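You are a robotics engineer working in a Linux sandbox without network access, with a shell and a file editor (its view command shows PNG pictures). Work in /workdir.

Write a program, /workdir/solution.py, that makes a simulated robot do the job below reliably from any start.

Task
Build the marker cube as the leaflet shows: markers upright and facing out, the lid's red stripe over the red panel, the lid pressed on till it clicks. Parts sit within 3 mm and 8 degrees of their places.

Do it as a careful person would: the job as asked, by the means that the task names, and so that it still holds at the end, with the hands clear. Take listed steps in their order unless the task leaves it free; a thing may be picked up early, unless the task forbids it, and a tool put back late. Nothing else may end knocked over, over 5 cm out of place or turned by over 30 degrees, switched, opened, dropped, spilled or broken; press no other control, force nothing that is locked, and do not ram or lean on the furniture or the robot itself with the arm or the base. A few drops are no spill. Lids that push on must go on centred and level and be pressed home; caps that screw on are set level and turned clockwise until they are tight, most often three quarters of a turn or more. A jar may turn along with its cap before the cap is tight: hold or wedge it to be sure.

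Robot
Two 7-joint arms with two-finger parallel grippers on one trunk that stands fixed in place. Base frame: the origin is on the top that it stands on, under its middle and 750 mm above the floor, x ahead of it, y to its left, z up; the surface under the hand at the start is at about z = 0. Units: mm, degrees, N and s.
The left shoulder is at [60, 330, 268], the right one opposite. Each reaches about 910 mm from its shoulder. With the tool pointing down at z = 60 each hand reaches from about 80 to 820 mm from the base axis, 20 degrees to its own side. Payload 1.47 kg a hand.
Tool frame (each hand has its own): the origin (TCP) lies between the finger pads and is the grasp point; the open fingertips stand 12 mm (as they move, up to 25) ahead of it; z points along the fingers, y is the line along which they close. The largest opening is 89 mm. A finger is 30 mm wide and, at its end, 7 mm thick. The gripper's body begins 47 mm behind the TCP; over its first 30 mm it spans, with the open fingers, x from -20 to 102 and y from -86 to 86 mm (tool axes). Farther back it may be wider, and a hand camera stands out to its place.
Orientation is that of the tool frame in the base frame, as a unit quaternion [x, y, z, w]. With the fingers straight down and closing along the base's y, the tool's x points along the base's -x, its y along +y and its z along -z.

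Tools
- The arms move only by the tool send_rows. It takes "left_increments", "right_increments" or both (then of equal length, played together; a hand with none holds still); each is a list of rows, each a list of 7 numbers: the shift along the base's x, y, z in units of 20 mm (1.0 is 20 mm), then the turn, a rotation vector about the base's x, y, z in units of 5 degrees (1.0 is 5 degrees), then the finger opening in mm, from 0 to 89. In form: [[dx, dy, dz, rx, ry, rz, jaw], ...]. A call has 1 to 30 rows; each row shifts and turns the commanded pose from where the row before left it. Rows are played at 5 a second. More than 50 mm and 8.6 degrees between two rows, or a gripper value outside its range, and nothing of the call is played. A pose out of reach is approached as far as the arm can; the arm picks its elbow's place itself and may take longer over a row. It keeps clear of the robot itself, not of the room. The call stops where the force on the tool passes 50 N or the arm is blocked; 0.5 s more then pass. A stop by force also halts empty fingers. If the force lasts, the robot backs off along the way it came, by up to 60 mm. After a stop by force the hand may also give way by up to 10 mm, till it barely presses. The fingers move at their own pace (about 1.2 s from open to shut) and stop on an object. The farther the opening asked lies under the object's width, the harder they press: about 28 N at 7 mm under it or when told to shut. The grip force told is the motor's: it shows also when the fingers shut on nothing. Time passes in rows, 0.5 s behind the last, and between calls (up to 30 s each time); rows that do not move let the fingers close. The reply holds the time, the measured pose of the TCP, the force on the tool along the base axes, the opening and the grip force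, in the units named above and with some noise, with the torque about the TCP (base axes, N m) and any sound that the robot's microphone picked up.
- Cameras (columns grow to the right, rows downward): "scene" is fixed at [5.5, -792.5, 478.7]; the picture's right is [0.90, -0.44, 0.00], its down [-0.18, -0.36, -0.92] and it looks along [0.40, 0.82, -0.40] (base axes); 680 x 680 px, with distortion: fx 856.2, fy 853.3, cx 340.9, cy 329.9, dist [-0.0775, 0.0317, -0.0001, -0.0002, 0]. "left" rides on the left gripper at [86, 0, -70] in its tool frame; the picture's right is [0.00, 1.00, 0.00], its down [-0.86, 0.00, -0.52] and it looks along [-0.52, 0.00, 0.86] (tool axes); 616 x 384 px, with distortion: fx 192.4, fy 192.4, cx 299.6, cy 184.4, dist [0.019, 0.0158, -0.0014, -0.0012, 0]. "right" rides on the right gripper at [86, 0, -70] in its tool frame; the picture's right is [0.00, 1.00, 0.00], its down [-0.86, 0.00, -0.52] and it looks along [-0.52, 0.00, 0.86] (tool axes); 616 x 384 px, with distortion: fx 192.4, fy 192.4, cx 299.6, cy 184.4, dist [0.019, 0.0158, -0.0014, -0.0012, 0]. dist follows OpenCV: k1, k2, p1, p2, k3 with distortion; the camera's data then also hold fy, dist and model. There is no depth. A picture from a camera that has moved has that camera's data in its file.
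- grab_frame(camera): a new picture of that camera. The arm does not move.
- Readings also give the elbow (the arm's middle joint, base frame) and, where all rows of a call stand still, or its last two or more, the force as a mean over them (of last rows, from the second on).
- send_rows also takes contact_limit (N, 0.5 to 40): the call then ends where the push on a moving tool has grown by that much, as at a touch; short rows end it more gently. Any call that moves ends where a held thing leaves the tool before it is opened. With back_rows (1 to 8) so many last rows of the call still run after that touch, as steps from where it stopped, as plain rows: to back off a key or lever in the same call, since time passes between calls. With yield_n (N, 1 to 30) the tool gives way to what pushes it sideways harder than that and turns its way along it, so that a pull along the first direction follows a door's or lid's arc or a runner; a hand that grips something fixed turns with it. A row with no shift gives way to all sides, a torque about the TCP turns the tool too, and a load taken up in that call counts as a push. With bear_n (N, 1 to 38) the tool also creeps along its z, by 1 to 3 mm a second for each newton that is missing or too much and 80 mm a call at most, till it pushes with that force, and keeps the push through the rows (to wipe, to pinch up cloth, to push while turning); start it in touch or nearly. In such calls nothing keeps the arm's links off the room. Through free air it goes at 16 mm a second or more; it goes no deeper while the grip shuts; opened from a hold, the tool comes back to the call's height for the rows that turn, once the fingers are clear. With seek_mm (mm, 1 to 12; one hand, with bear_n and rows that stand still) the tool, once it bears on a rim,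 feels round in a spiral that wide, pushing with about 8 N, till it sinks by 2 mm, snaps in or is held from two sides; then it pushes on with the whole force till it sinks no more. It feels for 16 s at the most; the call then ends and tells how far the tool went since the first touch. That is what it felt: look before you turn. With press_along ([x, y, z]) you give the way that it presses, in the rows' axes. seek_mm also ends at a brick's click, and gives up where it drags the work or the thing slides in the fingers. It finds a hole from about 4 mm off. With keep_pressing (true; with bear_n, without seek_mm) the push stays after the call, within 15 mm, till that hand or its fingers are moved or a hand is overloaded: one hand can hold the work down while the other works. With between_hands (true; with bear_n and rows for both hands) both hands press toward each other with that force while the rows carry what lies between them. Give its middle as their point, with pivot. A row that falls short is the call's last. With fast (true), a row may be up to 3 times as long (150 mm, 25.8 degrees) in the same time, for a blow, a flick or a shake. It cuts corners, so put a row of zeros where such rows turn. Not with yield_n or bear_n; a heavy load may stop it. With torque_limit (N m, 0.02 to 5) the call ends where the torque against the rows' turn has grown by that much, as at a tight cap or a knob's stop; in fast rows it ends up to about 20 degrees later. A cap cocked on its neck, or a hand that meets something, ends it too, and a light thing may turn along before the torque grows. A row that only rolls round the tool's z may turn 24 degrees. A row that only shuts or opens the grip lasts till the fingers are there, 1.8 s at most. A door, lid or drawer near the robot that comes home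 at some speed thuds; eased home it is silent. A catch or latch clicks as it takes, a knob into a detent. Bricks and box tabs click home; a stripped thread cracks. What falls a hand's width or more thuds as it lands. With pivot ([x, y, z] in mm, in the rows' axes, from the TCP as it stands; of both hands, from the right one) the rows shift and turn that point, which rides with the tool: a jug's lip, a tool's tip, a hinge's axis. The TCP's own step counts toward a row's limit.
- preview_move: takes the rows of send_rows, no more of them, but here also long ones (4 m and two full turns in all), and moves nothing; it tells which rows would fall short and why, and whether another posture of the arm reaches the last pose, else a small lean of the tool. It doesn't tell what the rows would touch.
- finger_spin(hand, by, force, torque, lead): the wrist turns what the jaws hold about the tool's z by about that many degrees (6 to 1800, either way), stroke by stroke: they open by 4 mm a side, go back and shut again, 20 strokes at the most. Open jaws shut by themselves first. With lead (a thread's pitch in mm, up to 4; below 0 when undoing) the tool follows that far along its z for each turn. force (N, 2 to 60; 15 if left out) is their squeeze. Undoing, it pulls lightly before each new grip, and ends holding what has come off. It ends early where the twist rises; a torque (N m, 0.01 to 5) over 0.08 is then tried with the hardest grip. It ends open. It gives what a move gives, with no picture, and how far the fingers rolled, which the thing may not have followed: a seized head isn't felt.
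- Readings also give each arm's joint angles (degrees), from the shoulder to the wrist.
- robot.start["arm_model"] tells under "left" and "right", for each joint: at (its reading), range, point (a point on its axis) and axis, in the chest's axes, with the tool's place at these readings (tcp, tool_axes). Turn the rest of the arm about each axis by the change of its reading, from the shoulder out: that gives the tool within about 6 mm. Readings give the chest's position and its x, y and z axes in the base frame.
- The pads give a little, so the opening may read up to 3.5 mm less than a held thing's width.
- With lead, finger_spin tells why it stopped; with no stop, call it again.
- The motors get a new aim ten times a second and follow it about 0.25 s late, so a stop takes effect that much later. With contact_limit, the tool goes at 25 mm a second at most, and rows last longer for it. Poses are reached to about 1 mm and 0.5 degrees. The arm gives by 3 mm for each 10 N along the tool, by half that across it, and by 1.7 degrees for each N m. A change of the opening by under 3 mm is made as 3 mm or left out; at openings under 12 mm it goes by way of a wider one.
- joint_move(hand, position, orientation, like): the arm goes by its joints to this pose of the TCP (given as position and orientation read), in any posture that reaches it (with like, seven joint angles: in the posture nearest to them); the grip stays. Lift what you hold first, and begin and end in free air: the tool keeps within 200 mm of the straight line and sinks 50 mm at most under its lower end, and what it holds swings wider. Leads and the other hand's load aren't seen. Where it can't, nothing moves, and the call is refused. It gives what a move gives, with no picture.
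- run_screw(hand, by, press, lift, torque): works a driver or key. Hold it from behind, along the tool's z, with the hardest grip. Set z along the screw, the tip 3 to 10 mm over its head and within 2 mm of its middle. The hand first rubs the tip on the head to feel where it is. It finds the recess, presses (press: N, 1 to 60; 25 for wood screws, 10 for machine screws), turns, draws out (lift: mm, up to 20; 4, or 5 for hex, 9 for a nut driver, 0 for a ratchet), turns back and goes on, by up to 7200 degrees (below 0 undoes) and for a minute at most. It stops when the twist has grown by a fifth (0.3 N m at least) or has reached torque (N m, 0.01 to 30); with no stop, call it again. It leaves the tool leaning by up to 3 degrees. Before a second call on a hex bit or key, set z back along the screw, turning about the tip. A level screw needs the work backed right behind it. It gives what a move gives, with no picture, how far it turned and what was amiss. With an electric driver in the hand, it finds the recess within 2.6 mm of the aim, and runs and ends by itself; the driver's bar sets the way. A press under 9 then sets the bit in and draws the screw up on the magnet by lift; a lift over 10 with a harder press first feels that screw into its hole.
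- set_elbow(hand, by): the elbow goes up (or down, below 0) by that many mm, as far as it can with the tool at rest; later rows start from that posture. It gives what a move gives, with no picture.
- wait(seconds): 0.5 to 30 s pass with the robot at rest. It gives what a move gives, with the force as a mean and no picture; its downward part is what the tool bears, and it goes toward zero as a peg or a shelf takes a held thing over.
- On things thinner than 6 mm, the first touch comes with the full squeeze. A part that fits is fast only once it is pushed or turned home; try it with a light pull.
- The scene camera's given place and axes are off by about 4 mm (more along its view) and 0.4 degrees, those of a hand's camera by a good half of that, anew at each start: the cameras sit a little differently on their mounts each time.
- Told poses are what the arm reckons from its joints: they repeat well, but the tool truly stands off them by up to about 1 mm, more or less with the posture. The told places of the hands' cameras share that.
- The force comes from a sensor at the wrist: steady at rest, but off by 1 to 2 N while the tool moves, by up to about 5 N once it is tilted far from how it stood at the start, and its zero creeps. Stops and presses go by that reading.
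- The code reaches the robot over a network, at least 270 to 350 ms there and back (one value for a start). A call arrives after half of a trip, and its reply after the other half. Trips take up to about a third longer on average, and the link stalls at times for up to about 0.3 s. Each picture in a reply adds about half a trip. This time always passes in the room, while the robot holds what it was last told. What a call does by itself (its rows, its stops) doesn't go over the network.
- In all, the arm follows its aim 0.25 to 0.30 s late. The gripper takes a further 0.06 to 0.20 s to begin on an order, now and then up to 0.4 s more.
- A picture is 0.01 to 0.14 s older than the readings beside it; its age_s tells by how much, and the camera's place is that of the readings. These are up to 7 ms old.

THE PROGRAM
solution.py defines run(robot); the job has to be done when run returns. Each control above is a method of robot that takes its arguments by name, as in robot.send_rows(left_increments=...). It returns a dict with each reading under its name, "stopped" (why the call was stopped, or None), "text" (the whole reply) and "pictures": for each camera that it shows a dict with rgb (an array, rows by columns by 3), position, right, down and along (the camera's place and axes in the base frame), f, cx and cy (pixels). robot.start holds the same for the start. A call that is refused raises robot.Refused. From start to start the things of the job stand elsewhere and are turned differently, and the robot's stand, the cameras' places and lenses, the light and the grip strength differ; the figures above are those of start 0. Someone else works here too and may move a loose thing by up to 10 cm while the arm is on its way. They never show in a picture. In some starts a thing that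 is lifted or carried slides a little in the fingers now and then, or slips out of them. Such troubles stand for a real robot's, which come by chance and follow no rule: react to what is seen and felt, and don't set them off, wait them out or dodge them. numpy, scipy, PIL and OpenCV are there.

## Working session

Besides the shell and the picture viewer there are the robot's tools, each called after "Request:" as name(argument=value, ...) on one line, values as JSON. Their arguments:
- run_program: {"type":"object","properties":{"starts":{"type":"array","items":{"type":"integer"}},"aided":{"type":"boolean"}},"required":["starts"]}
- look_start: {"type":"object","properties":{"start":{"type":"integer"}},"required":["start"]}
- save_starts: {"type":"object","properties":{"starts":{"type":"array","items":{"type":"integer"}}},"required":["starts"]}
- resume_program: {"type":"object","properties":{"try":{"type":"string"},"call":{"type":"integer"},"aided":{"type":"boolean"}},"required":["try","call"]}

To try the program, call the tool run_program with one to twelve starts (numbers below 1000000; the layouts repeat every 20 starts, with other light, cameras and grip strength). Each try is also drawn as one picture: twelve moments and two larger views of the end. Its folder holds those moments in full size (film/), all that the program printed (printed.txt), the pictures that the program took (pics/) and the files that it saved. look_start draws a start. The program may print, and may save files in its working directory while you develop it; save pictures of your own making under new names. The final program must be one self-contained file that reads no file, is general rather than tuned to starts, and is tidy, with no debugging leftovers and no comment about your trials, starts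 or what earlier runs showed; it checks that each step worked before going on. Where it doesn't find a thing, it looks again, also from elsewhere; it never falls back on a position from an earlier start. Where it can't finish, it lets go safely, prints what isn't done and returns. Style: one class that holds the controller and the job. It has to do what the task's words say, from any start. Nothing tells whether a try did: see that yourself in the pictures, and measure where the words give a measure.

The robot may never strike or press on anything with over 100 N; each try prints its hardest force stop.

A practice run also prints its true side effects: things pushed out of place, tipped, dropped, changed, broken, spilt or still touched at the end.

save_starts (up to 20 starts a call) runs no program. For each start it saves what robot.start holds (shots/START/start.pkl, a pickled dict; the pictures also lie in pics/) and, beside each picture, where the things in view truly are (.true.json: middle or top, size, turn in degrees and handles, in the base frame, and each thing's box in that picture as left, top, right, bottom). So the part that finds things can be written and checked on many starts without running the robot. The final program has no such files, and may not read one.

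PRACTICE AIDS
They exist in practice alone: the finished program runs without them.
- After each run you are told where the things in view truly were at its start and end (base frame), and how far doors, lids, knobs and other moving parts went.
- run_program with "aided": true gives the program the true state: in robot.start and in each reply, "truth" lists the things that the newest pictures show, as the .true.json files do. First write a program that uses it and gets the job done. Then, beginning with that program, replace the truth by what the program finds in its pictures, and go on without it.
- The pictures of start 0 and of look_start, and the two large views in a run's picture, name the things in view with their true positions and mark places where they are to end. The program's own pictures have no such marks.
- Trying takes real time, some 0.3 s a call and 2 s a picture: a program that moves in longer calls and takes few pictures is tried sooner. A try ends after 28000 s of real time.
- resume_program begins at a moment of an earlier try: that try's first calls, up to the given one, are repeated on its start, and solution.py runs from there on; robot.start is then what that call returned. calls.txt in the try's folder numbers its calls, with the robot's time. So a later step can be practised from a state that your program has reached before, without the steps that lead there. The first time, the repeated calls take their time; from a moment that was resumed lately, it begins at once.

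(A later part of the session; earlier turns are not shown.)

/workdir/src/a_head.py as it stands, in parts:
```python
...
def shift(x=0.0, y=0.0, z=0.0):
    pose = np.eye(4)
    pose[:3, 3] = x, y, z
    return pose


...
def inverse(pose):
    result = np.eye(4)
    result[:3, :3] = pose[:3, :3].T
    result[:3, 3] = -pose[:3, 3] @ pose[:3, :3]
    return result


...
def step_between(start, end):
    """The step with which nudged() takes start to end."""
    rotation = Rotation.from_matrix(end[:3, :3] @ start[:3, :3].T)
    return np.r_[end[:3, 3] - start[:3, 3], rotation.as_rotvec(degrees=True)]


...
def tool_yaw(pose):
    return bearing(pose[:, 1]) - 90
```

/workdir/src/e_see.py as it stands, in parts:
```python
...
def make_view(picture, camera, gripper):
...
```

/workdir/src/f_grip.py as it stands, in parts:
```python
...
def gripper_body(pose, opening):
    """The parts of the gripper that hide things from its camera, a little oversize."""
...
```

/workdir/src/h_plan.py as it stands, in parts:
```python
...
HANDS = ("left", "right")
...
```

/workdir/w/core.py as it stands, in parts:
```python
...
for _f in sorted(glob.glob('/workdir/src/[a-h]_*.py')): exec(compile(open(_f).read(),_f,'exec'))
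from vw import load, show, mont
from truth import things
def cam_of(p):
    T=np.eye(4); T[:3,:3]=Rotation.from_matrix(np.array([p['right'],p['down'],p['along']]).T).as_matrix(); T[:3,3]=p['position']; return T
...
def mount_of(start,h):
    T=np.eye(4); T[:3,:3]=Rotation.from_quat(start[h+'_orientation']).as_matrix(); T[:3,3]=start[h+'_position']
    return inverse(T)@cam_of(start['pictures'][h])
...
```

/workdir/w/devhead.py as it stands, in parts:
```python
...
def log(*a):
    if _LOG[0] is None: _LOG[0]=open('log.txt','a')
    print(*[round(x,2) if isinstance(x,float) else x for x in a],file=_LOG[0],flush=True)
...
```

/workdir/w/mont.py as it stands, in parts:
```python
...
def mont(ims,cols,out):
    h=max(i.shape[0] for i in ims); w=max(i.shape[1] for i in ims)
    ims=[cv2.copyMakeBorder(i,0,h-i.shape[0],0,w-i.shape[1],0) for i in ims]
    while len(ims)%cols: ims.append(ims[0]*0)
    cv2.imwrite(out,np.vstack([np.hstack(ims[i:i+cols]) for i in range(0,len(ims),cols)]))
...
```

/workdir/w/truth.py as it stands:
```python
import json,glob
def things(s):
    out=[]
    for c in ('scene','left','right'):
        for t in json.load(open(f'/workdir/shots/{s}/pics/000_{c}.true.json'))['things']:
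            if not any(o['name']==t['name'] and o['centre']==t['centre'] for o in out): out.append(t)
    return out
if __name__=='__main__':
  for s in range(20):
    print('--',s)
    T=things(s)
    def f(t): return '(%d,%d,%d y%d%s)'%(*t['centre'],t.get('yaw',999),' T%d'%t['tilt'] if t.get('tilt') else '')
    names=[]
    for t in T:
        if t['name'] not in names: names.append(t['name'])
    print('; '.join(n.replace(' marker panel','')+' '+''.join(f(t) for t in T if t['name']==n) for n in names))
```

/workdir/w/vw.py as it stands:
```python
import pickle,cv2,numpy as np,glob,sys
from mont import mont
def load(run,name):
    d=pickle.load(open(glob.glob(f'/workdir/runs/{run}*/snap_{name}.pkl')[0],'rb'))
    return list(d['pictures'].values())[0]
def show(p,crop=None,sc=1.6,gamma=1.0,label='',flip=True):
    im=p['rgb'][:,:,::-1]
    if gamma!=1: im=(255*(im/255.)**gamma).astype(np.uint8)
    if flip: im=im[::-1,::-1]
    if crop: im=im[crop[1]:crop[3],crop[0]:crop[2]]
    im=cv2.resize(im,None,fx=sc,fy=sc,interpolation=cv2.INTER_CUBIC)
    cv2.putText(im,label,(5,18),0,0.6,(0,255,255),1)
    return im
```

```bash
cd /workdir; grep -v "view" runs/007_start1/log.txt | cut -c1-220 | head -60
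```

```text
  mv1 l t1 [374.1 114.9 340. ] y-0 e [ 0.1 -0.2  0.   0.   0.   0. ] F [-0.2 -0.2  0.4] o 88.9 0.0 J [61, -21, -22, 118, -7, 82, -139]  
  mv2 r t2 [ 342.6 -191.   340.1] y-0 e [ 0.2  0.3  0.1 -0.1  0.   0. ] F [0.  0.1 0.1] o 88.9 0.1 J [62, -36, -25, 127, -15, 87, -138]  
  mv3 l t5 [329.4 399.9 299.9] y90 e [-0.6 -0.1 -0.1 -0.  -0.2 -0.1] F [ 0.2 -0.2  0.2] o 88.9 0.0 J [-13, -40, -1, 139, -1, 81, -104] joint 
  mv4 r t7 [ 329.8 -329.6  300. ] y-90 e [-0.2  0.4  0.   0.2  0.  -0.2] F [-0.3  0.3  0.1] o 88.9 0.1 J [1, -42, -1, 140, -1, 82, -89] joint 
  mv5 l t12 [342.8 -73.  175.1] y-1 e [-0.2 -1.   0.1  0.3 -0.   0.3] F [-0.2 -0.5  0.2] o 88.9 0.2 J [27, 9, 29, 117, -5, 56, -122]  
  mv7 l t16 [285.5 -59.8 140.5] y79 e [ 0.6  1.4  0.5  0.2 -0.1 -0.5] F [ 0.1 -0.1 -0.1] o 88.9 0.0 J [33, 3, 28, 129, -2, 48, -40]  
  mv9 l t20 [225.8 -49.3 140. ] y-201 e [-1.2  0.3  0.   0.2 -0.2  0.1] F [-0.1  0.   0.1] o 88.9 0.0 J [36, -4, 31, 136, 2, 47, 44]  
  mv11 l t23 [278.5 -79.2 175.6] y-121 e [ 0.6  0.4  0.6 -0.1 -0.1  0.1] F [-0.3  0.   0.1] o 88.9 0.1 J [33, 3, 30, 123, -2, 54, 122]  
calibrate left [ 1.08 -0.45 -1.76  0.    0.02 -0.32] (282.15 -72.56 0.00 y93.7 t0.0) 0.97
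==== brass weight
  mv13 l t28 [283.3 231.3 129.9] y-176 e [-0.9  0.2 -0.1  0.  -0.  -0.1] F [-0.1  0.1  0.1] o 88.9 0.1 J [26, -41, -2, 168, -2, 52, 29]  
fit brass weight (354.25 234.80 7.53 y-71.0 t0.0) 0.78 37
  mv15 l t30 [354.8 235.4  80.6] y-176 e [ 0.5  0.6  0.1  0.  -0.3 -0.1] F [-0.2  0.1  0. ] o 28.1 0.0 J [23, -15, -6, 160, -3, 34, 24]  
fit1 brass weight (353.23 234.59 7.53 y-71.0 t0.0) 0.93 60
fit2 brass weight (352.89 234.60 6.70 y-71.0 t0.0) 0.84 96
  mv17 l t33 [352.6 233.9  57.8] y-176 e [-0.3 -0.7 -0.4  0.2  0.2  0. ] F [-0.3 -0.2  0. ] o 28.1 0.1 J [23, -11, -6, 161, -2, 30, 24] {'contact_limit': 8} 
  mv18 l t35 [352.7 233.7  58.9] y-176 e [0. 0. 0. 0. 0. 0.] F [ 0.3 -0.3  2.2] o 13.7 23.3 J [23, -11, -6, 161, -2, 30, 24] grip 
hold before [ 1.96 -1.15  0.82 -0.02 -0.   -0.03]
held [ 1.56  0.1   0.92 -0.58 -0.53 -0.03] 0.96 28
  mv20 l t37 [353.2 235.7  87.8] y-176 e [ 0.3  1.1 -0.4 -0.5  0.2 -0.1] F [-0.1 -0.2  0. ] o 4.0 0.1 J [23, -17, -6, 160, -2, 37, 23]  stopped in row 3 (left hand): the held thing left the tool; the commanded pose is no
  mv21 l t38 [351.8 234.7 175.9] y-176 e [-1.1  0.1 -0.6  0.1  0.1  0. ] F [-0.3 -0.2  0.2] o 4.0 0.0 J [22, -29, -4, 153, -2, 56, 24]  
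held [ 1.96 -1.15  0.82 -0.02 -0.   -0.03] 0.0 22
  mv23 l t42 [239.8 -93.1 169.5] y-176 e [ 0.4  0.2  1.2  0.2 -0.2  0. ] F [-0.1  0.1  0.3] o 4.0 0.1 J [39, 2, 28, 125, -2, 53, 72]  
held [ 1.96  0.    0.82 -0.   -0.    0.  ] 0.0 22
base (282.03 -72.75 0.02 y93.7 t0.0) 0.98 569
  mv25 l t45 [299.2 -89.1  78. ] y-176 e [-0.   0.6 -0.8 -0.3  0.1 -0.1] F [-0.3  0.1  0.1] o 4.0 0.0 J [38, 16, 23, 125, -10, 40, 71]  
held [ 1.96 -0.    0.82  0.   -0.   -0.  ] 0.0 15
base1 (281.73 -72.69 -0.24 y93.6 t0.0) 0.97 390
base2 (281.95 -72.73 0.01 y93.7 t0.0) 0.98 920
  mv27 l t48 [299.2 -90.3  76.6] y-176 e [ 0.1 -0.6  1.3  0.1 -0.3 -0.1] F [-0.3  0.   0.2] o 4.0 0.1 J [38, 17, 23, 125, -10, 40, 72]  
  mv29 l t50 [299.5 -88.8  62.7] y-176 e [ 0.4  0.9 -1.1 -0.1  0.3  0.1] F [0.  0.3 0.2] o 4.0 0.1 J [38, 18, 22, 125, -10, 38, 71] {'contact_limit': 6} 
INSERT brass weight [ 0.39  0.87 -4.11 -0.13  0.34  0.1 ] None
  mv31 l t52 [299.2 -89.2  62.9] y-176 e [0. 0. 0. 0. 0. 0.] F [-0.3 -0.1  0.2] o 28.1 0.1 J [38, 18, 22, 125, -10, 38, 71] grip 
  mv32 l t54 [299.  -89.1 150.5] y-176 e [-0.2  0.1  0.5  0.   0.   0. ] F [-0.3  0.   0.2] o 28.1 0.0 J [36, 8, 25, 121, -4, 51, 67]  
==== brass weight
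  mv34 l t58 [249.7 301.3 129.4] y-186 e [ 0.3 -1.  -0.6  0.1 -0.2  0. ] F [-0.3  0.   0.1] o 88.9 0.0 J [15, -60, -8, 176, -8, 63, 9]  
fit brass weight (319.16 293.79 7.50 y-126.0 t0.0) 0.86 36
  mv36 l t61 [319.2 294.5  80.9] y-186 e [ 0.   0.7  0.4 -0.1  0.5  0.2] F [-0.2  0.1  0.1] o 28.4 0.0 J [17, -26, -11, 169, -8, 38, 7]  
fit1 brass weight (318.49 293.86 7.50 y-126.0 t0.0) 0.95 60
fit2 brass weight (318.80 293.77 7.40 y-126.0 t0.0) 0.92 95
  mv38 l t63 [318.8 293.2  58.9] y-186 e [-0.  -0.6  0.   0.3 -0.2  0.2] F [-0.2  0.1  0.2] o 28.4 0.1 J [17, -22, -10, 170, -8, 31, 8] {'contact_limit': 8} 
  mv39 l t65 [318.6 293.4  58.7] y-186 e [0. 0. 0. 0. 0. 0.] F [-0.1  0.2  0.5] o 14.0 21.4 J [17, -22, -10, 170, -8, 31, 8] grip 
hold before [ 1.72 -0.67 -0.45 -0.1  -0.31  0.22]
held [ 0.97 -0.06 -0.27 -0.38 -1.3   0.22] 0.96 28
  mv41 l t67 [318.9 294.2  87.7] y-186 e [ 0.1  0.4 -1.2 -0.2 -0.3 -0.3] F [-0.3  0.1  0.2] o 4.7 0.0 J [18, -29, -12, 169, -9, 39, 8]  stopped in row 4 (left hand): the held thing left the tool; the commanded pose is no
  mv42 l t68 [318.6 293.9 176.6] y-186 e [-0.2  0.1  0.1 -0.  -0.1  0. ] F [-0.3  0.1  0. ] o 4.7 0.0 J [18, -41, -9, 160, -7, 61, 8]  
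held [ 1.72 -0.67 -0.45 -0.1  -0.31  0.22] 0.0 23
  mv44 l t72 [202.8 -96.3 167. ] y-177 e [-0.5 -0.5 -0.   0.1  0.2 -0.4] F [-0.2  0.1  0.1] o 4.7 0.0 J [37, 0, 35, 127, -1, 53, 75]  
held [ 1.72  0.   -0.45  0.   -0.31  0.  ] 0.0 22
base (282.05 -72.48 0.19 y93.7 t0.0) 0.99 508
  mv46 l t75 [264.2 -91.9  78.2] y-176 e [ 1.  -0.2  0.5 -0.  -0.   0.2] F [0.  0.1 0. ] o 4.7 0.1 J [35, 15, 29, 128, -12, 40, 77]  
held [ 1.72  0.   -0.45 -0.   -0.31  0.  ] 0.0 16
base1 (282.33 -72.65 0.00 y93.7 t0.0) 0.96 499
base2 (282.24 -72.58 -0.04 y93.7 t0.0) 0.97 962
  mv48 l t77 [263.2 -91.4  73.2] y-176 e [-0.2  0.4 -0.8 -0.  -0.   0.2] F [-0.1  0.   0.4] o 4.7 0.0 J [36, 15, 29, 128, -12, 39, 77]  
  mv50 l t79 [263.1 -91.8  62.3] y-177 e [-0.3  0.  -0.2  0.1 -0.  -0.3] F [-0.3  0.2  0.1] o 4.7 0.1 J [36, 17, 28, 128, -14, 38, 78] {'contact_limit': 6} 
INSERT brass weight [-0.34  0.03 -3.18  0.11 -0.03 -0.25] None
  mv52 l t82 [263.1 -91.7  62.4] y-176 e [0. 0. 0. 0. 0. 0.] F [-0.3  0.2  0.1] o 27.7 0.0 J [36, 17, 28, 128, -14, 37, 78] grip 
  mv53 l t83 [263.1 -92.1 150.1] y-176 e [ 0.  -0.4  0.1 -0.1 -0.  -0. ] F [ 0.1  0.1 -0.2] o 27.7 0.1 J [34, 6, 32, 124, -4, 50, 71]  
==== steel weight
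```

View /workdir/runs/007_start1/film.png

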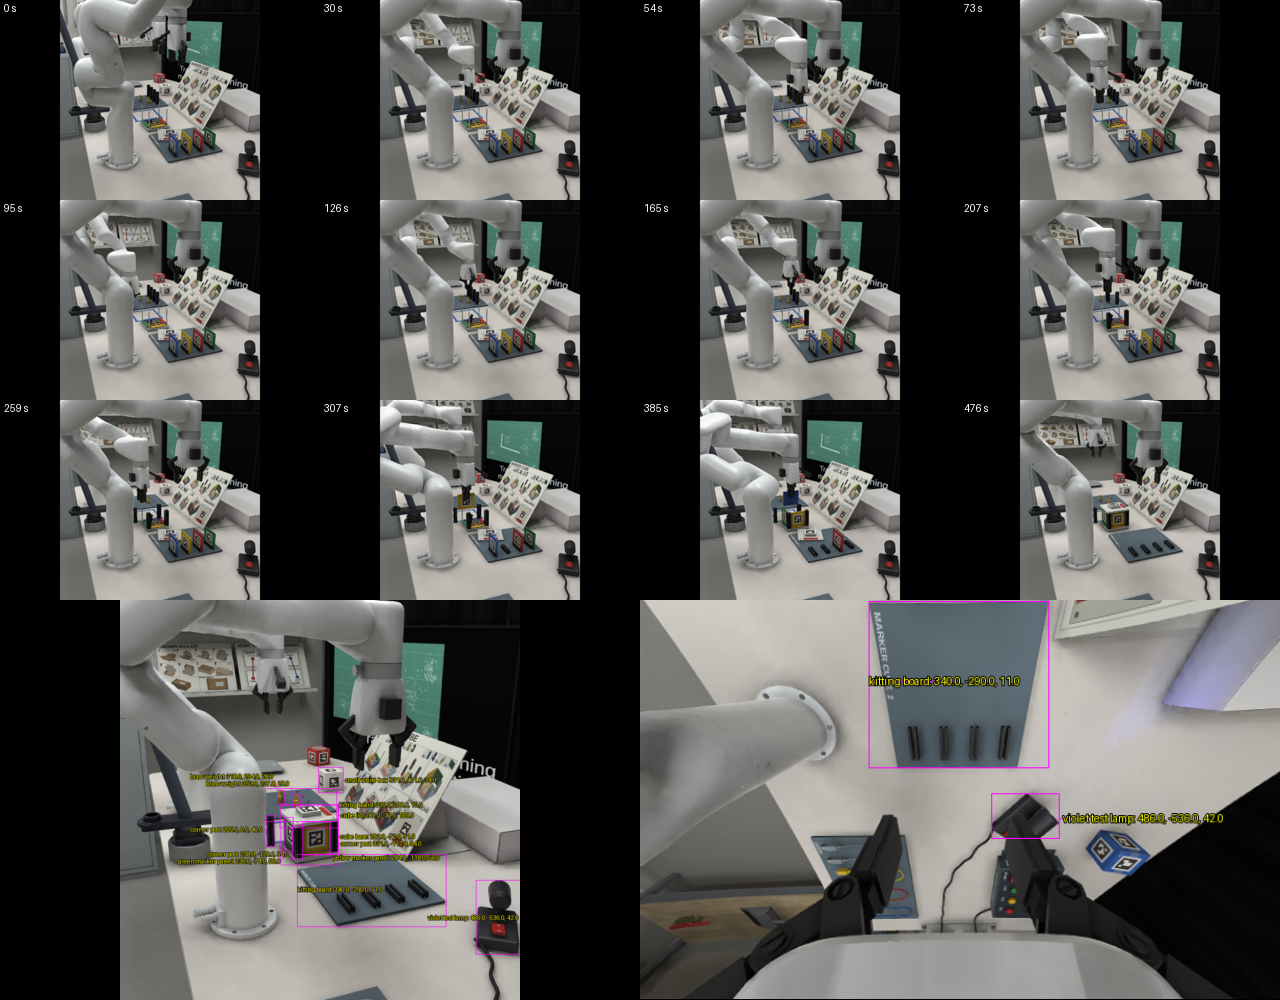

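```bash
cd /workdir; sed -n '/==== steel/,$p' runs/007_start1/log.txt | grep -E "====|fit2|hold|held|INSERT|grip|stopped|base2" | sed -E 's/ J \[[^]]*\]//; s/  +/ /g' | cut -c1-190; grep -v "^--" runs/007_start1/texts.txt | sed -E 's/[-0-9.]+/N/g' | sort | uniq -c | sort -rn | cut -c1-300
```

```text
==== steel weight
fit2 steel weight (225.28 173.28 7.49 y-67.0 t0.0) 0.79 95
 mv60 l t95 [225. 174. 59.2] y83 e [0. 0. 0. 0. 0. 0.] F [-0.2 0.1 0.2] o 14.0 22.0 grip 
hold before [ 1.05 -1.3 0.12 -0.24 -0.21 0.14]
held [ 0.03 -0.81 -0.46 -0.34 -1.48 0.14] 0.79 28
held [-0.4 -0.4 -0.38 -0.63 -2.04 0.14] 0.89 28
held [-0.73 -0.26 -0.09 0.16 -2.5 -0. ] 1.0 28
held [ 0.49 0.7 0.03 -0.43 -0.93 0. ] 0.48 21
base2 (282.49 -72.48 -0.02 y93.7 t0.0) 0.96 844
 mv71 l t110 [262. -55.9 72.3] y-176 e [-0.1 -0.1 9.2 -0. -0. 0.1] F [-0.1 0.1 -0.8] o 14.0 21.0 {'contact_limit': 6} stopped in row 3 (left hand): the force on the tool changed by as much a
INSERT steel weight [-0.14 -0.15 6.22 -0.01 -0.02 0.09] stopped in row 3 (left hand): the force on the tool changed by as much as was asked; the commanded pose now lies on the row's line, as
 mv73 l t112 [262.1 -56. 72.5] y-176 e [0. 0. 0. 0. 0. 0.] F [-0.1 0.1 0. ] o 28.1 0.0 grip 
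==== corner post
fit2 corner post (399.79 373.49 7.33 y-89.2 t0.0) 0.94 207
 mv81 l t126 [400. 373.7 84.2] y-269 e [0. 0. 0. 0. 0. 0.] F [-0.2 0. 0.3] o 18.0 23.7 grip 
hold before [ 0.81 -1.17 -0.28 0.12 -0.04 -0.21]
held [ 0.31 -0.46 -0.54 0.42 -0.4 -0.41] 0.86 50
held [ 0.5 -0.39 -0.45 0.38 -0.2 -0.45] 0.95 82
held [ 0.52 -0.44 -0.47 0.48 -0.2 -0.22] 1.0 77
held [ 0.63 -0.43 -0.49 0.43 -0.11 -0.32] 1.0 77
base2 (281.70 -72.17 -0.79 y93.6 t0.0) 0.89 648
INSERT corner post [ 0.85 -0.07 -0.22 -0.34 -0.09 0.17] None
 mv94 l t148 [ 329.8 -115.3 88.3] y-176 e [0. 0. 0. 0. 0. 0.] F [-0.1 -0.2 0.4] o 32.4 0.2 grip 
==== corner post
fit2 corner post (399.79 317.28 7.74 y-89.7 t0.0) 0.93 215
 mv102 l t162 [399.9 317.2 84.8] y-270 e [0. 0. 0. 0. 0. 0.] F [0. 0. 0.2] o 18.0 26.1 grip 
hold before [ 1.05 -0.74 -0.21 -0.11 0.09 0.23]
held [ 0.43 -0.51 -0.22 0.54 -0.37 -0.01] 0.87 52
held [ 0.69 -0.5 -0.15 0.51 -0.13 0.02] 1.0 83
held [ 0.46 -0.2 2.19 0.21 -0.46 -0.12] 1.0 86
held [ 0.45 -0.26 2.2 0.28 -0.47 -0.1 ] 1.0 81
base2 (281.67 -71.98 -0.76 y93.4 t0.0) 0.93 782
 mv113 l t182 [ 237.9 -120.8 92.9] y-177 e [ 0.4 -0.1 5.4 -0.2 0. -0.2] F [1. 0.7 0.9] o 18.0 25.9 {'contact_limit': 6} stopped in row 24 (left hand): the force on the tool changed by as muc
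INSERT corner post [ 0.36 -0.13 2.37 -0.23 0.02 -0.18] stopped in row 24 (left hand): the force on the tool changed by as much as was asked; the commanded pose now lies on the row's line, as
 mv115 l t184 [ 237.6 -121. 92.8] y-177 e [0. 0. 0. 0. 0. 0.] F [0.1 0.2 0.2] o 32.4 0.1 grip 
==== corner post
fit2 corner post (399.48 261.28 7.43 y-89.5 t0.0) 0.89 213
 mv123 l t198 [399.2 262.6 84.3] y-269 e [0. 0. 0. 0. 0. 0.] F [-0.1 0. 0.4] o 18.0 22.4 grip 
hold before [ 1.87 -1.26 -0.17 -0.12 -0.1 0.12]
held [ 1.24 -0.45 -0.53 0.36 -0.56 -0.05] 0.91 53
held [ 1.71 -0.47 -0.45 0.48 -0.13 -0.05] 1.0 85
held [ 1.51 -0.44 -0.53 0.41 -0.29 -0.07] 0.99 80
held [ 1.64 -0.33 -0.56 0.46 -0.24 0.17] 1.0 60
base2 (281.14 -73.65 -0.81 y92.5 t0.0) 0.89 988
 mv134 l t219 [324.4 -25.3 90. ] y-177 e [ 1.3 0.5 2.5 0.1 -0.1 0.1] F [1. 0.7 0.7] o 18.0 21.5 {'contact_limit': 6} stopped in row 24 (left hand): the force on the tool changed by as much a
INSERT corner post [ 1.33 0.47 -0.51 0.12 -0.13 0.12] stopped in row 24 (left hand): the force on the tool changed by as much as was asked; the commanded pose now lies on the row's line, as 
 mv136 l t221 [322.8 -25.8 89.9] y-177 e [0. 0. 0. 0. 0. 0.] F [0. 0. 0.3] o 32.4 0.0 grip 
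==== corner post
fit2 corner post (399.42 205.17 7.68 y-90.1 t0.0) 0.91 213
 mv144 l t235 [398.9 205.9 84.1] y90 e [0. 0. 0. 0. 0. 0.] F [ 0.9 -0.4 0.5] o 18.0 22.3 grip 
hold before [ 0.67 -1.47 -0.31 0. -0.49 0.22]
held [ 0.2 -0.83 -0.64 0.78 -0.81 0. ] 0.92 83
held [ 0.11 -0.58 -0.5 0.55 -0.87 0. ] 0.99 83
 mv149 l t243 [173.9 -31. 191.7] y-178 e [ 2. 1.4 0.3 -0. 0. -0.5] F [0.3 0.2 0.3] o 8.6 0.1 stopped in row 16 (left hand): the held thing left the tool; the commanded pose is now the measur
held [ 0.67 0. -0.38 -0. -0.48 0. ] 0.01 71
held [ 0.67 -0. -0.33 0. -0.49 -0. ] 0.0 68
base2 (280.68 -73.92 -0.05 y92.7 t0.0) 0.93 1051
INSERT corner post [-0.46 -0.12 -3.03 0.1 0.03 0.18] None
 mv157 l t257 [231. -30.2 88.2] y-178 e [0. 0. 0. 0. 0. 0.] F [-0.1 0. 0.3] o 31.7 0.0 grip 
==== yellow panel
fit2 yellow panel (315.86 -358.75 8.00 y-89.8 t0.0) 0.99 207
 mv175 r t300 [ 315.6 -358. 78.1] y90 e [0. 0. 0. 0. 0. 0.] F [ 0.3 0.5 -0.3] o 4.0 23.6 grip 
hold before [ 0.07 -0.78 -0.47 0.37 -0.08 -0.2 ]
held [ 0.12 -0.51 -0.55 0.12 -0.06 -0.26] 0.97 80
held [-0.21 -0.55 -0.65 0.15 -0.28 -0.21] 0.97 79
held [-0.35 -0.56 -0.71 0.21 -0.42 -0.24] 0.99 80
held [ 0.06 -0.82 -0.53 0.66 -0.07 -0.14] 1.0 16
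base2 (282.52 -72.46 -0.59 y93.1 t0.0) 0.78 1381
 mv186 r t319 [ 284.4 -117.8 89.3] y-177 e [-0.4 0.6 4.2 0.2 -0. 0. ] F [0.4 0.3 0.3] o 4.0 23.1 {'contact_limit': 6} stopped in row 21 (right hand): the force on the tool changed by as much
INSERT yellow panel [-0.42 0.6 1.2 0.23 -0.03 0.03] stopped in row 21 (right hand): the force on the tool changed by as much as was asked; the commanded pose now lies on the row's line, as f
 mv188 r t322 [ 284.3 -117.8 89.2] y-177 e [0. 0. 0. 0. 0. 0.] F [ 0. 0.6 -0.4] o 22.0 0.0 grip 
==== green panel
fit2 green panel (425.39 -359.50 7.85 y-90.1 t0.0) 0.96 192
 mv196 r t335 [ 425.3 -359.8 78.5] y-90 e [0. 0. 0. 0. 0. 0.] F [ 0. 0.2 -0.1] o 4.0 23.9 grip 
hold before [ 0.69 -0.87 -0.12 0.15 0.12 0.04]
held [ 0.2 -0.76 -0.36 0.15 -0.34 0.11] 0.97 80
held [ 0.16 -0.74 -0.41 0.13 -0.33 0.07] 0.99 80
held [ 0.34 -0.55 -0.38 0.21 -0.18 -0.24] 0.95 80
held [ 0.67 0.03 -0.1 -0.42 0.08 -0.31] 0.79 14
base2 (282.96 -72.15 0.62 y92.8 t0.0) 0.87 1322
 mv207 r t354 [236.9 -74.8 89.2] y-87 e [-0.1 0.2 2.5 0.1 0.2 0.1] F [0. 0.3 0.7] o 4.0 24.0 {'contact_limit': 6} stopped in row 21 (right hand): the force on the tool changed by as much as 
INSERT green panel [-0.15 0.17 -0.45 0.12 0.17 0.08] stopped in row 21 (right hand): the force on the tool changed by as much as was asked; the commanded pose now lies on the row's line, as 
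 mv209 r t357 [237. -74.8 89.2] y-87 e [0. 0. 0. 0. 0. 0.] F [ 0.3 0.4 -0.1] o 22.0 0.0 grip 
==== blue panel
fit2 blue panel (260.22 -358.88 7.79 y-89.8 t0.0) 0.99 242
 mv217 r t370 [ 259.6 -358.9 78.1] y-90 e [0. 0. 0. 0. 0. 0.] F [0.3 0.7 0. ] o 4.0 23.7 grip 
hold before [ 0.01 -0.48 -0.38 0.32 0.04 0. ]
held [-0.73 -0.33 -0.68 -0.13 -0.64 -0.24] 1.0 80
held [-0.47 -0.61 -0.67 0.19 -0.35 -0.21] 0.99 80
held [-0.57 -0.5 -0.68 0.1 -0.43 -0.27] 1.0 74
held [ 0.02 -0.25 -0.39 -0.04 0.04 -0.2 ] 0.91 11
base2 (283.33 -72.80 0.07 y93.0 t0.0) 0.82 1352
 mv228 r t391 [281.4 -27. 89.2] y-177 e [ 0.4 -0.1 3.4 0.1 0.1 -0.1] F [-0.1 0.2 0.9] o 4.0 23.4 {'contact_limit': 6} stopped in row 21 (right hand): the force on the tool changed by as much
INSERT blue panel [ 0.4 -0.14 0.37 0.11 0.08 -0.09] stopped in row 21 (right hand): the force on the tool changed by as much as was asked; the commanded pose now lies on the row's line, as f
 mv230 r t393 [281.4 -26.7 89.2] y-177 e [0. 0. 0. 0. 0. 0.] F [0.2 0.5 0. ] o 22.0 0.1 grip 
==== red panel
fit2 red panel (370.74 -358.81 8.26 y-90.1 t0.0) 0.85 191
 mv238 r t406 [ 370.3 -358.6 79.4] y-270 e [0. 0. 0. 0. 0. 0.] F [ 0.3 0.6 -0.1] o 4.0 23.7 grip 
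hold before [-1.01 -0.24 0.09 -0.01 -0.53 0.35]
held [-1.69 -0.67 -0.21 0.09 -1.16 0.04] 1.0 80
held [-1.56 -0.74 -0.1 0.12 -0.99 0.09] 0.97 80
held [-1. -0.49 0.08 0.14 -0.49 -0.25] 1.0 27
held [-1.01 0. 0.09 -0. -0.53 -0. ] 0.0 9
base2 (283.18 -73.14 0.04 y92.7 t0.0) 0.74 1453
 mv249 r t430 [329.3 -70.9 90.3] y-87 e [ 0.2 -0.3 4. -0.1 -0.1 0.2] F [0.3 0.3 0.1] o 4.0 23.4 {'contact_limit': 6} stopped in row 21 (right hand): the force on the tool changed by as much 
INSERT red panel [ 0.19 -0.29 1.01 -0.13 -0.1 0.21] stopped in row 21 (right hand): the force on the tool changed by as much as was asked; the commanded pose now lies on the row's line, as f
 mv251 r t432 [329.2 -70.9 90.3] y-87 e [0. 0. 0. 0. 0. 0.] F [ 0.3 0.5 -0.3] o 22.0 0.0 grip 
==== lid
fit2 lid (309.11 -215.48 8.95 y-18.5 t0.0) 1.0 493
 mv259 r t446 [ 308.6 -216.3 41.9] y-199 e [0. 0. 0. 0. 0. 0.] F [0.5 0.3 0. ] o 47.9 24.6 grip 
hold before [-0.69 -1.62 0.73 0.42 -0.15 0.03]
held [-0.55 -0.37 0.78 0.08 -0.24 -0.15] 1.0 201
held [-0.51 -0.38 0.76 0.1 -0.22 -0.17] 1.0 219
held [-1.02 -1.11 5.62 1.44 -2.3 0.9 ] 0.5 233
held [-0.43 -0.35 8.18 -0.06 -0.03 -0.29] 0.93 244
base2 (283.88 -72.87 0.87 y92.4 t0.0) 0.7 422
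 mv270 r t466 [283.1 -72.2 137.1] y-87 e [-0.8 0.1 11.8 -0.1 0.1 0.2] F [-2.9 1.6 0.3] o 47.9 24.5 {'contact_limit': 6} stopped in row 2 (right hand): the force on the tool changed by as muc
INSERT lid [-0.76 0.07 8.82 -0.07 0.08 0.21] stopped in row 2 (right hand): the force on the tool changed by as much as was asked; the commanded pose now lies on the row's line, as far along
 mv273 r t471 [282.8 -71.7 135. ] y-87 e [0. 0. 0. 0. 0. 0.] F [ 0.4 0.2 -0.6] o 66.2 0.0 grip 
     90 left joints allow a turn about the tool's z of: [N, N]
     68 right joints allow a turn about the tool's z of: [N, N]
      5 stopped in row N (right hand): the force on the tool changed by as much as was asked; the commanded pose now lies on the row's line, as far along as the tool got
      3 stopped in row N (left hand): the held thing left the tool; the commanded pose is now the measured one
      3 stopped in row N (left hand): the force on the tool changed by as much as was asked; the commanded pose now lies on the row's line, as far along as the tool got
      2 
      1 heard: thud
      1 heard: snap
```

```bash
cd /workdir/w; cat > lv.py <<'E'
from core import *
def lv(run,n):
    d=pickle.load(open(glob.glob(f'/workdir/runs/{run}*/v{n:03d}.pkl')[0],'rb'))
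    v=make_view(d['picture'],d['camera'],gripper_body(d['tool'],d['opening'])); v.d=d; return v
def pic(run,n,crop=None,sc=1,gamma=.65):
    d=pickle.load(open(glob.glob(f'/workdir/runs/{run}*/v{n:03d}.pkl')[0],'rb'))
    return show(d['picture'],crop,sc,gamma,str(n))
if __name__=='__main__':
    run,cols,sc=sys.argv[1],int(sys.argv[2]),float(sys.argv[3]); crop=None if sys.argv[4]=='-' else tuple(map(int,sys.argv[4].split(',')))
    mont([pic(run,int(n),crop,sc) for n in sys.argv[5:]],cols,'/tmp/a.png')
E
sed -i 's/^from vw import load, show, mont/import sys\nfrom vw import load, show, mont/' core.py
python - <<'E'
from core import *
import re
last={}
for l in open('/workdir/runs/007_start1/log.txt'):
    m=re.match(r'  mv\d+ (\w) t\d+ \[([^]]*)\] y(\S+)',l)
    if m: last[m[1]]=(np.array(m[2].split(),float),m[3])
    m=re.match(r'  view (\d+) (\w)',l)
    if m and int(m[1])%6==0:
        d=pickle.load(open('/workdir/runs/007_start1/v%03d.pkl'%int(m[1]),'rb'))
        print(m[1],m[2],(d['tool'][:3,3]-last[m[2]][0])@d['tool'][:3,:3],last[m[2]][1],d['picture']['age_s'])
E
grep -n -E "view|====" ../runs/007_start1/log.txt | awk -F: '{printf "%s;",$2}' | sed 's/  view //g; s/ left//g; s/ right//g'; python lv.py 007 4 2 200,130,420,384 6 7 8 15 16 17 24 25 26 29 30 31
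```

```text
6 l [-2.32  0.24 -0.04] -176 0.124
12 l [-2.56  0.52 -0.22] -176 0.105
18 l [-1.62  0.83 -0.31] -177 0.107
24 l [-1.23  1.15  0.39] 83 0.136
30 l [-1.89  0.36 -0.1 ] -176 0.121
36 l [-1.7  -0.21  0.3 ] -176 0.108
42 l [-0.84  1.17  0.26] -270 0.124
48 l [-2.18  0.14 -0.04] -177 0.105
54 l [-2.07  0.04  0.01] -177 0.112
60 l [-1.28  1.26 -0.08] 90 0.118
66 l [-1.55  0.28 -0.32] -177 0.109
72 r [ 0.57 -0.04 -0.05] 90 0.119
78 r [0.58 0.65 0.37] -177 0.129
84 r [-0.49  0.17  0.39] -90 0.111
90 r [-0.47  0.47 -0.12] -90 0.13
96 r [0.42 0.68 0.11] -177 0.117
102 r [0.48 0.7  0.21] 90 0.127
108 r [0.8  0.44 0.19] -199 0.126
114 r [-0.11  0.48  0.36] -87 0.126
1;2;3;4;==== brass weight;5;6;7;8;9;10;11;12;13;==== brass weight;14;15;16;17;18;19;20;21;22;==== steel weight;23;24;25;26;27;28;29;30;31;==== corner post;32;33;34;35;36;37;38;39;40;==== corner post;41;42;43;44;45;46;47;48;49;==== corner post;50;51;52;53;54;55;56;57;58;==== corner post;59;60;61;62;63;64;65;66;67;68;69;70;71;==== yellow panel;72;73;74;75;76;77;78;79;80;==== green panel;81;82;83;84;85;86;87;88;89;==== blue panel;90;91;92;93;94;95;96;97;98;==== red panel;99;100;101;102;103;104;105;106;107;==== lid;108;109;110;111;112;113;114;115;116;
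```

View /tmp/a.png

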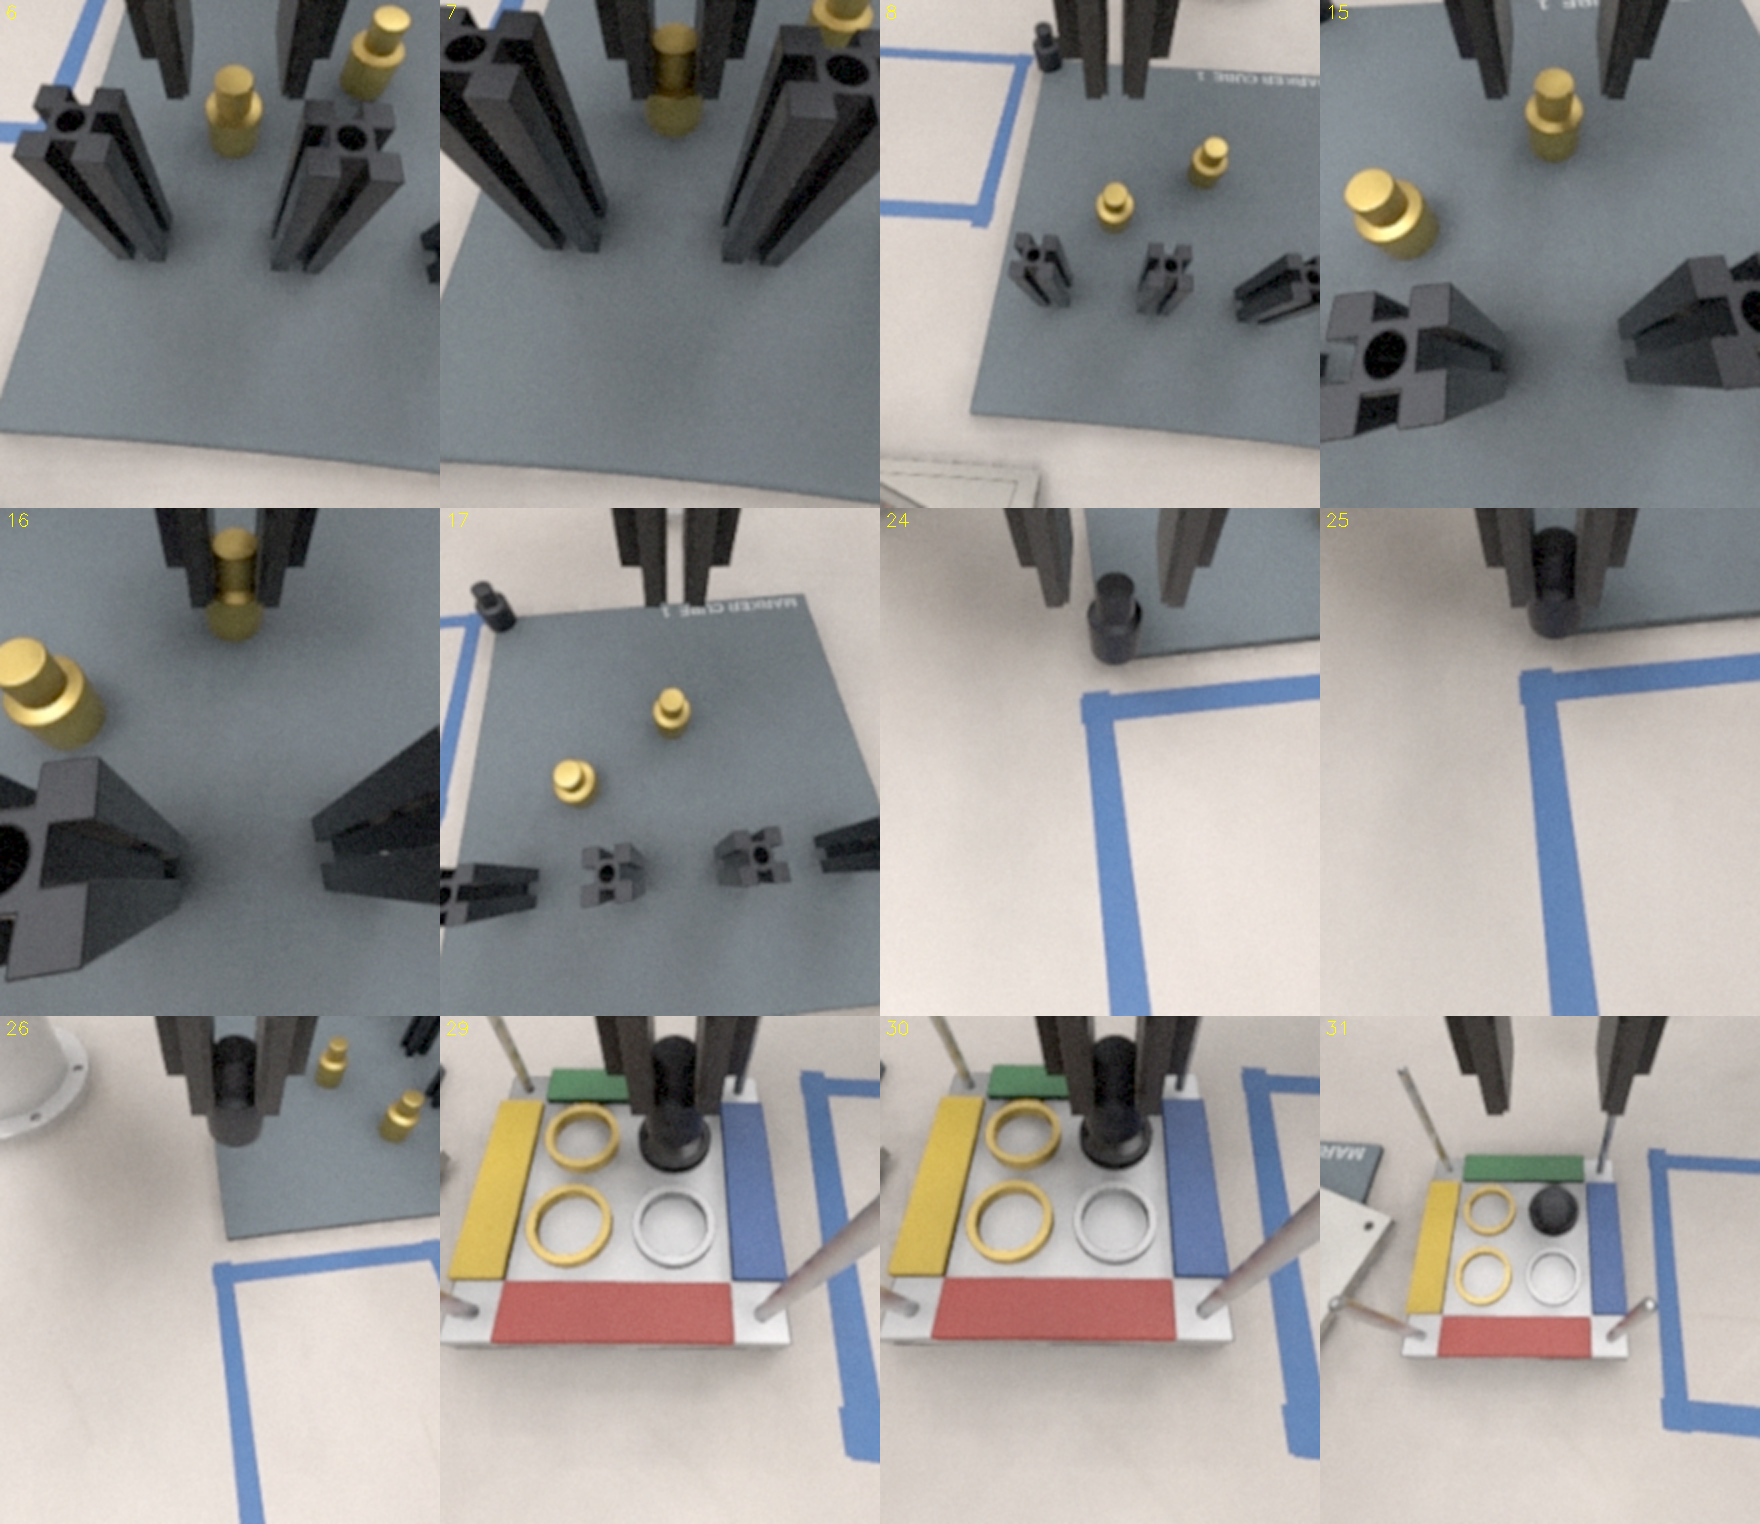

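```bash
cd /workdir/w; python - <<'E'
from core import *
import re
last={}; D={'l':[],'r':[]}
for l in open('/workdir/runs/007_start1/log.txt'):
    m=re.match(r'  mv\d+ (\w) t\d+ \[([^]]*)\] y(\S+).*J (\[[^]]*\])',l)
    if m: last[m[1]]=(np.array(m[2].split(),float),eval(m[4]))
    m=re.match(r'  view (\d+) (\w)',l)
    if m:
        d=pickle.load(open('/workdir/runs/007_start1/v%03d.pkl'%int(m[1]),'rb'))
        D[m[2]].append((last[m[2]][0],d['tool'][:3,:3],np.array(d['picture']['position']),int(m[1]),last[m[2]][1]))
for h in 'lr':
    A=np.vstack([np.c_[R,np.eye(3)] for p,R,c,_,_ in D[h]]); b=np.concatenate([c-p for p,R,c,_,_ in D[h]])
    x=np.linalg.lstsq(A,b,rcond=1e-3)[0]; r=(b-A@x).reshape(-1,3); print(h,x,r.std(0))
    for (p,R,c,n,J),rr in list(zip(D[h],r))[:32 if h=='l' else 14]: print(n,p,round(tool_yaw(np.pad(R,(0,1)))),(c-p)@R,rr)
E
```

```text
l [ 85.81   0.07 -70.52  -0.95  -0.28   0.27] [0.27 0.28 0.3 ]
1 [342.8 -73.  175.1] -1 [ 86.73   0.47 -70.99] [0.03 0.69 0.2 ]
2 [285.5 -59.8 140.5] 79 [ 86.18   0.91 -70.66] [ 0.05  0.07 -0.13]
3 [225.8 -49.3 140. ] -201 [ 85.19   0.73 -70.85] [ 0.13 -0.12  0.06]
4 [278.5 -79.2 175.6] -121 [ 85.01  -0.74 -70.79] [-0.16  0.01 -0.  ]
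5 [283.3 231.3 129.9] -176 [ 84.4    0.15 -70.46] [-0.45  0.1  -0.33]
6 [354.8 235.4  80.6] -176 [ 84.48   0.23 -70.84] [-0.37  0.02  0.04]
7 [352.7 233.7  58.9] -176 [ 85.09   0.27 -70.9 ] [0.24 0.03 0.11]
8 [351.8 234.7 175.9] -176 [ 85.49   0.25 -71.33] [0.64 0.08 0.54]
9 [239.8 -93.1 169.5] -176 [ 84.75   0.58 -70.74] [-0.08 -0.3  -0.06]
10 [299.2 -89.1  78. ] -176 [ 84.91   0.56 -71.15] [ 0.08 -0.27  0.36]
11 [299.2 -90.3  76.6] -176 [ 84.7    0.26 -70.69] [-0.15  0.01 -0.11]
12 [299.5 -88.8  62.7] -176 [ 84.24   0.5  -71.02] [-0.59 -0.26  0.24]
13 [299.  -89.1 150.5] -176 [ 84.84   0.58 -71.12] [ 0.02 -0.29  0.34]
14 [249.7 301.3 129.4] -186 [ 84.72   0.36 -70.6 ] [-0.16  0.1  -0.2 ]
15 [319.2 294.5  80.9] -186 [ 84.57   0.34 -70.84] [-0.31  0.13  0.06]
16 [318.6 293.4  58.7] -186 [ 84.97   0.35 -70.54] [ 0.08  0.08 -0.26]
17 [318.6 293.9 176.6] -186 [ 85.02   0.52 -70.94] [ 0.12 -0.09  0.15]
18 [202.8 -96.3 167. ] -176 [ 85.18   0.81 -71.11] [ 0.37 -0.51  0.32]
19 [264.2 -91.9  78.2] -176 [ 84.83   0.19 -70.55] [-0.02  0.09 -0.25]
20 [263.2 -91.4  73.2] -176 [ 84.82   0.18 -70.86] [-0.03  0.1   0.07]
21 [263.1 -91.8  62.3] -177 [ 84.99   0.16 -70.86] [0.14 0.14 0.07]
22 [263.1 -92.1 150.1] -177 [ 84.78   0.26 -71.06] [-0.07  0.02  0.27]
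23 [234.6 244.2 130.5] 83 [ 86.24   0.95 -70.33] [ 0.02 -0.05 -0.46]
24 [226.3 173.   80.3] 83 [ 85.57   1.13 -70.41] [-0.08  0.64 -0.37]
25 [225.  174.   59.2] 83 [ 86.24   1.14 -70.69] [-0.17 -0.03 -0.1 ]
26 [224.9 173.1 175.6] 83 [ 86.42   0.64 -71.19] [ 0.3  -0.26  0.4 ]
27 [202.7 -60.8 167.8] -176 [ 85.18   0.52 -71.03] [ 0.35 -0.21  0.24]
28 [262.8 -56.2  79.5] -176 [ 84.48  -0.17 -70.07] [-0.39  0.43 -0.73]
29 [261.5 -55.5  73.7] -176 [ 84.63   0.35 -70.98] [-0.21 -0.09  0.19]
30 [262.  -55.9  72.3] -176 [ 84.91   0.34 -70.9 ] [ 0.07 -0.05  0.11]
31 [261.8 -55.5 149.7] -176 [ 85.01   0.55 -70.69] [ 0.18 -0.25 -0.1 ]
32 [400.4 446.2 129.9] 90 [ 86.51   1.25 -70.73] [-0.24 -0.42 -0.06]
r [ 85.71   0.12 -72.13   0.31  -0.31  -1.49] [0.22 0.25 0.27]
68 [260.2 -16.2 173.5] -251 [ 86.27   0.15 -70.72] [-0.15 -0.23  0.07]
69 [271.2 -75.5 140.5] -171 [ 85.94   0.35 -70.5 ] [-0.04  0.12 -0.14]
70 [ 279.  -134.4  140. ] -91 [ 85.53   0.78 -70.54] [ 0.36  0.13 -0.1 ]
71 [291.2 -74.8 175.1] -11 [ 85.18  -0.39 -70.4 ] [ 0.12 -0.29 -0.24]
72 [ 316.  -289.4  131. ] 90 [ 86.07  -0.26 -70.75] [ 0.07 -0.06  0.11]
73 [ 316.1 -358.6  115.4] -269 [ 85.85  -0.3  -70.48] [ 0.12  0.17 -0.16]
74 [ 315.6 -358.    78.1] 90 [ 86.09  -0.17 -70.79] [-0.03 -0.08  0.14]
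75 [ 315.7 -359.3  195.1] -270 [ 86.03  -0.48 -70.65] [ 0.3  -0.    0.01]
76 [ 225.5 -121.4  187.3] -177 [ 86.2    0.46 -70.1 ] [ 0.2  -0.   -0.54]
77 [ 285.8 -118.8  169.7] -177 [ 85.81   0.26 -70.31] [-0.2   0.16 -0.34]
78 [ 284.5 -118.2  166.4] -177 [ 86.08   0.42 -70.33] [ 0.08  0.02 -0.31]
79 [ 284.4 -117.8   89.3] -177 [ 85.8    0.45 -70.67] [-0.2  -0.01  0.02]
80 [ 284.3 -118.6  149.8] -177 [ 85.92   0.38 -70.64] [-0.08  0.06  0.  ]
81 [ 425.6 -427.6  130. ] -90 [ 85.97   0.38 -70.74] [-0.05  0.57  0.1 ]
```

```bash
cd /workdir/w; python - <<'E'
from core import *
for h in HANDS:
    A=[]
    for s in range(20):
        st=pickle.load(open(f'/workdir/shots/{s}/start.pkl','rb')); am=st['arm_model'][h]
        T=shift(*(np.array(am['tcp'])+st['chest position'])); T[:3,:3]=Rotation.from_matrix(np.array(am['tool_axes']).T).as_matrix()
        M=inverse(T)@cam_of(st['pictures'][h]); M2=mount_of(st,h)
        if s==0: M0=M
        A.append(np.r_[M[:3,3],step_between(M0,M)[3:],M2[:3,3],step_between(M0,M2)[3:]])
    A=np.array(A); print(h,'\n',A[:6],'\n',A.mean(0),'\n',A.std(0))
E
```

```text
left 
 [[ 86.01   1.43 -71.18   0.     0.     0.    86.     1.4  -71.4    0.05   0.01  -0.06]
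 [ 86.98  -0.04 -70.93   0.02  -0.04  -0.04  86.8   -0.02 -70.8    0.02  -0.06  -0.02]
 [ 86.66   0.15 -71.26  -0.07  -0.    -0.04  86.66  -0.07 -70.97  -0.1    0.01  -0.09]
 [ 86.39   0.41 -70.64  -0.05  -0.01   0.09  86.56   0.7  -70.97  -0.02   0.01   0.12]
 [ 86.38   0.68 -71.05   0.01  -0.07   0.09  86.46   0.8  -71.27  -0.03  -0.06   0.07]
 [ 86.29   0.61 -71.21  -0.09  -0.1    0.04  86.5    0.67 -71.2   -0.11  -0.1    0.03]] 
 [ 85.87   0.3  -71.1   -0.05  -0.01   0.02  85.88   0.32 -71.16  -0.05   0.01   0.01] 
 [0.73 0.82 0.17 0.05 0.05 0.04 0.71 0.88 0.19 0.06 0.06 0.06]
right 
 [[ 85.84  -0.44 -70.67   0.     0.     0.    85.8   -0.33 -70.7    0.01  -0.05  -0.  ]
 [ 85.81  -0.13 -70.59   0.03  -0.03  -0.05  85.5   -0.23 -70.7    0.08  -0.02  -0.09]
 [ 85.6   -0.23 -70.6   -0.08   0.    -0.05  85.6   -0.07 -70.6   -0.04   0.    -0.11]
 [ 85.51  -0.55 -70.39  -0.04   0.     0.07  85.4   -0.3  -70.8   -0.07   0.01   0.06]
 [ 85.63  -0.45 -70.47   0.01  -0.06   0.06  85.6   -0.2  -70.8    0.01  -0.04   0.09]
 [ 85.39  -0.7  -70.82  -0.08  -0.08   0.03  85.7   -0.7  -71.    -0.1   -0.09   0.04]] 
 [ 85.77  -0.17 -70.65  -0.05   0.     0.01  85.74  -0.13 -70.72  -0.04  -0.01  -0.01] 
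 [0.29 0.34 0.13 0.05 0.05 0.04 0.29 0.27 0.13 0.06 0.05 0.06]
```

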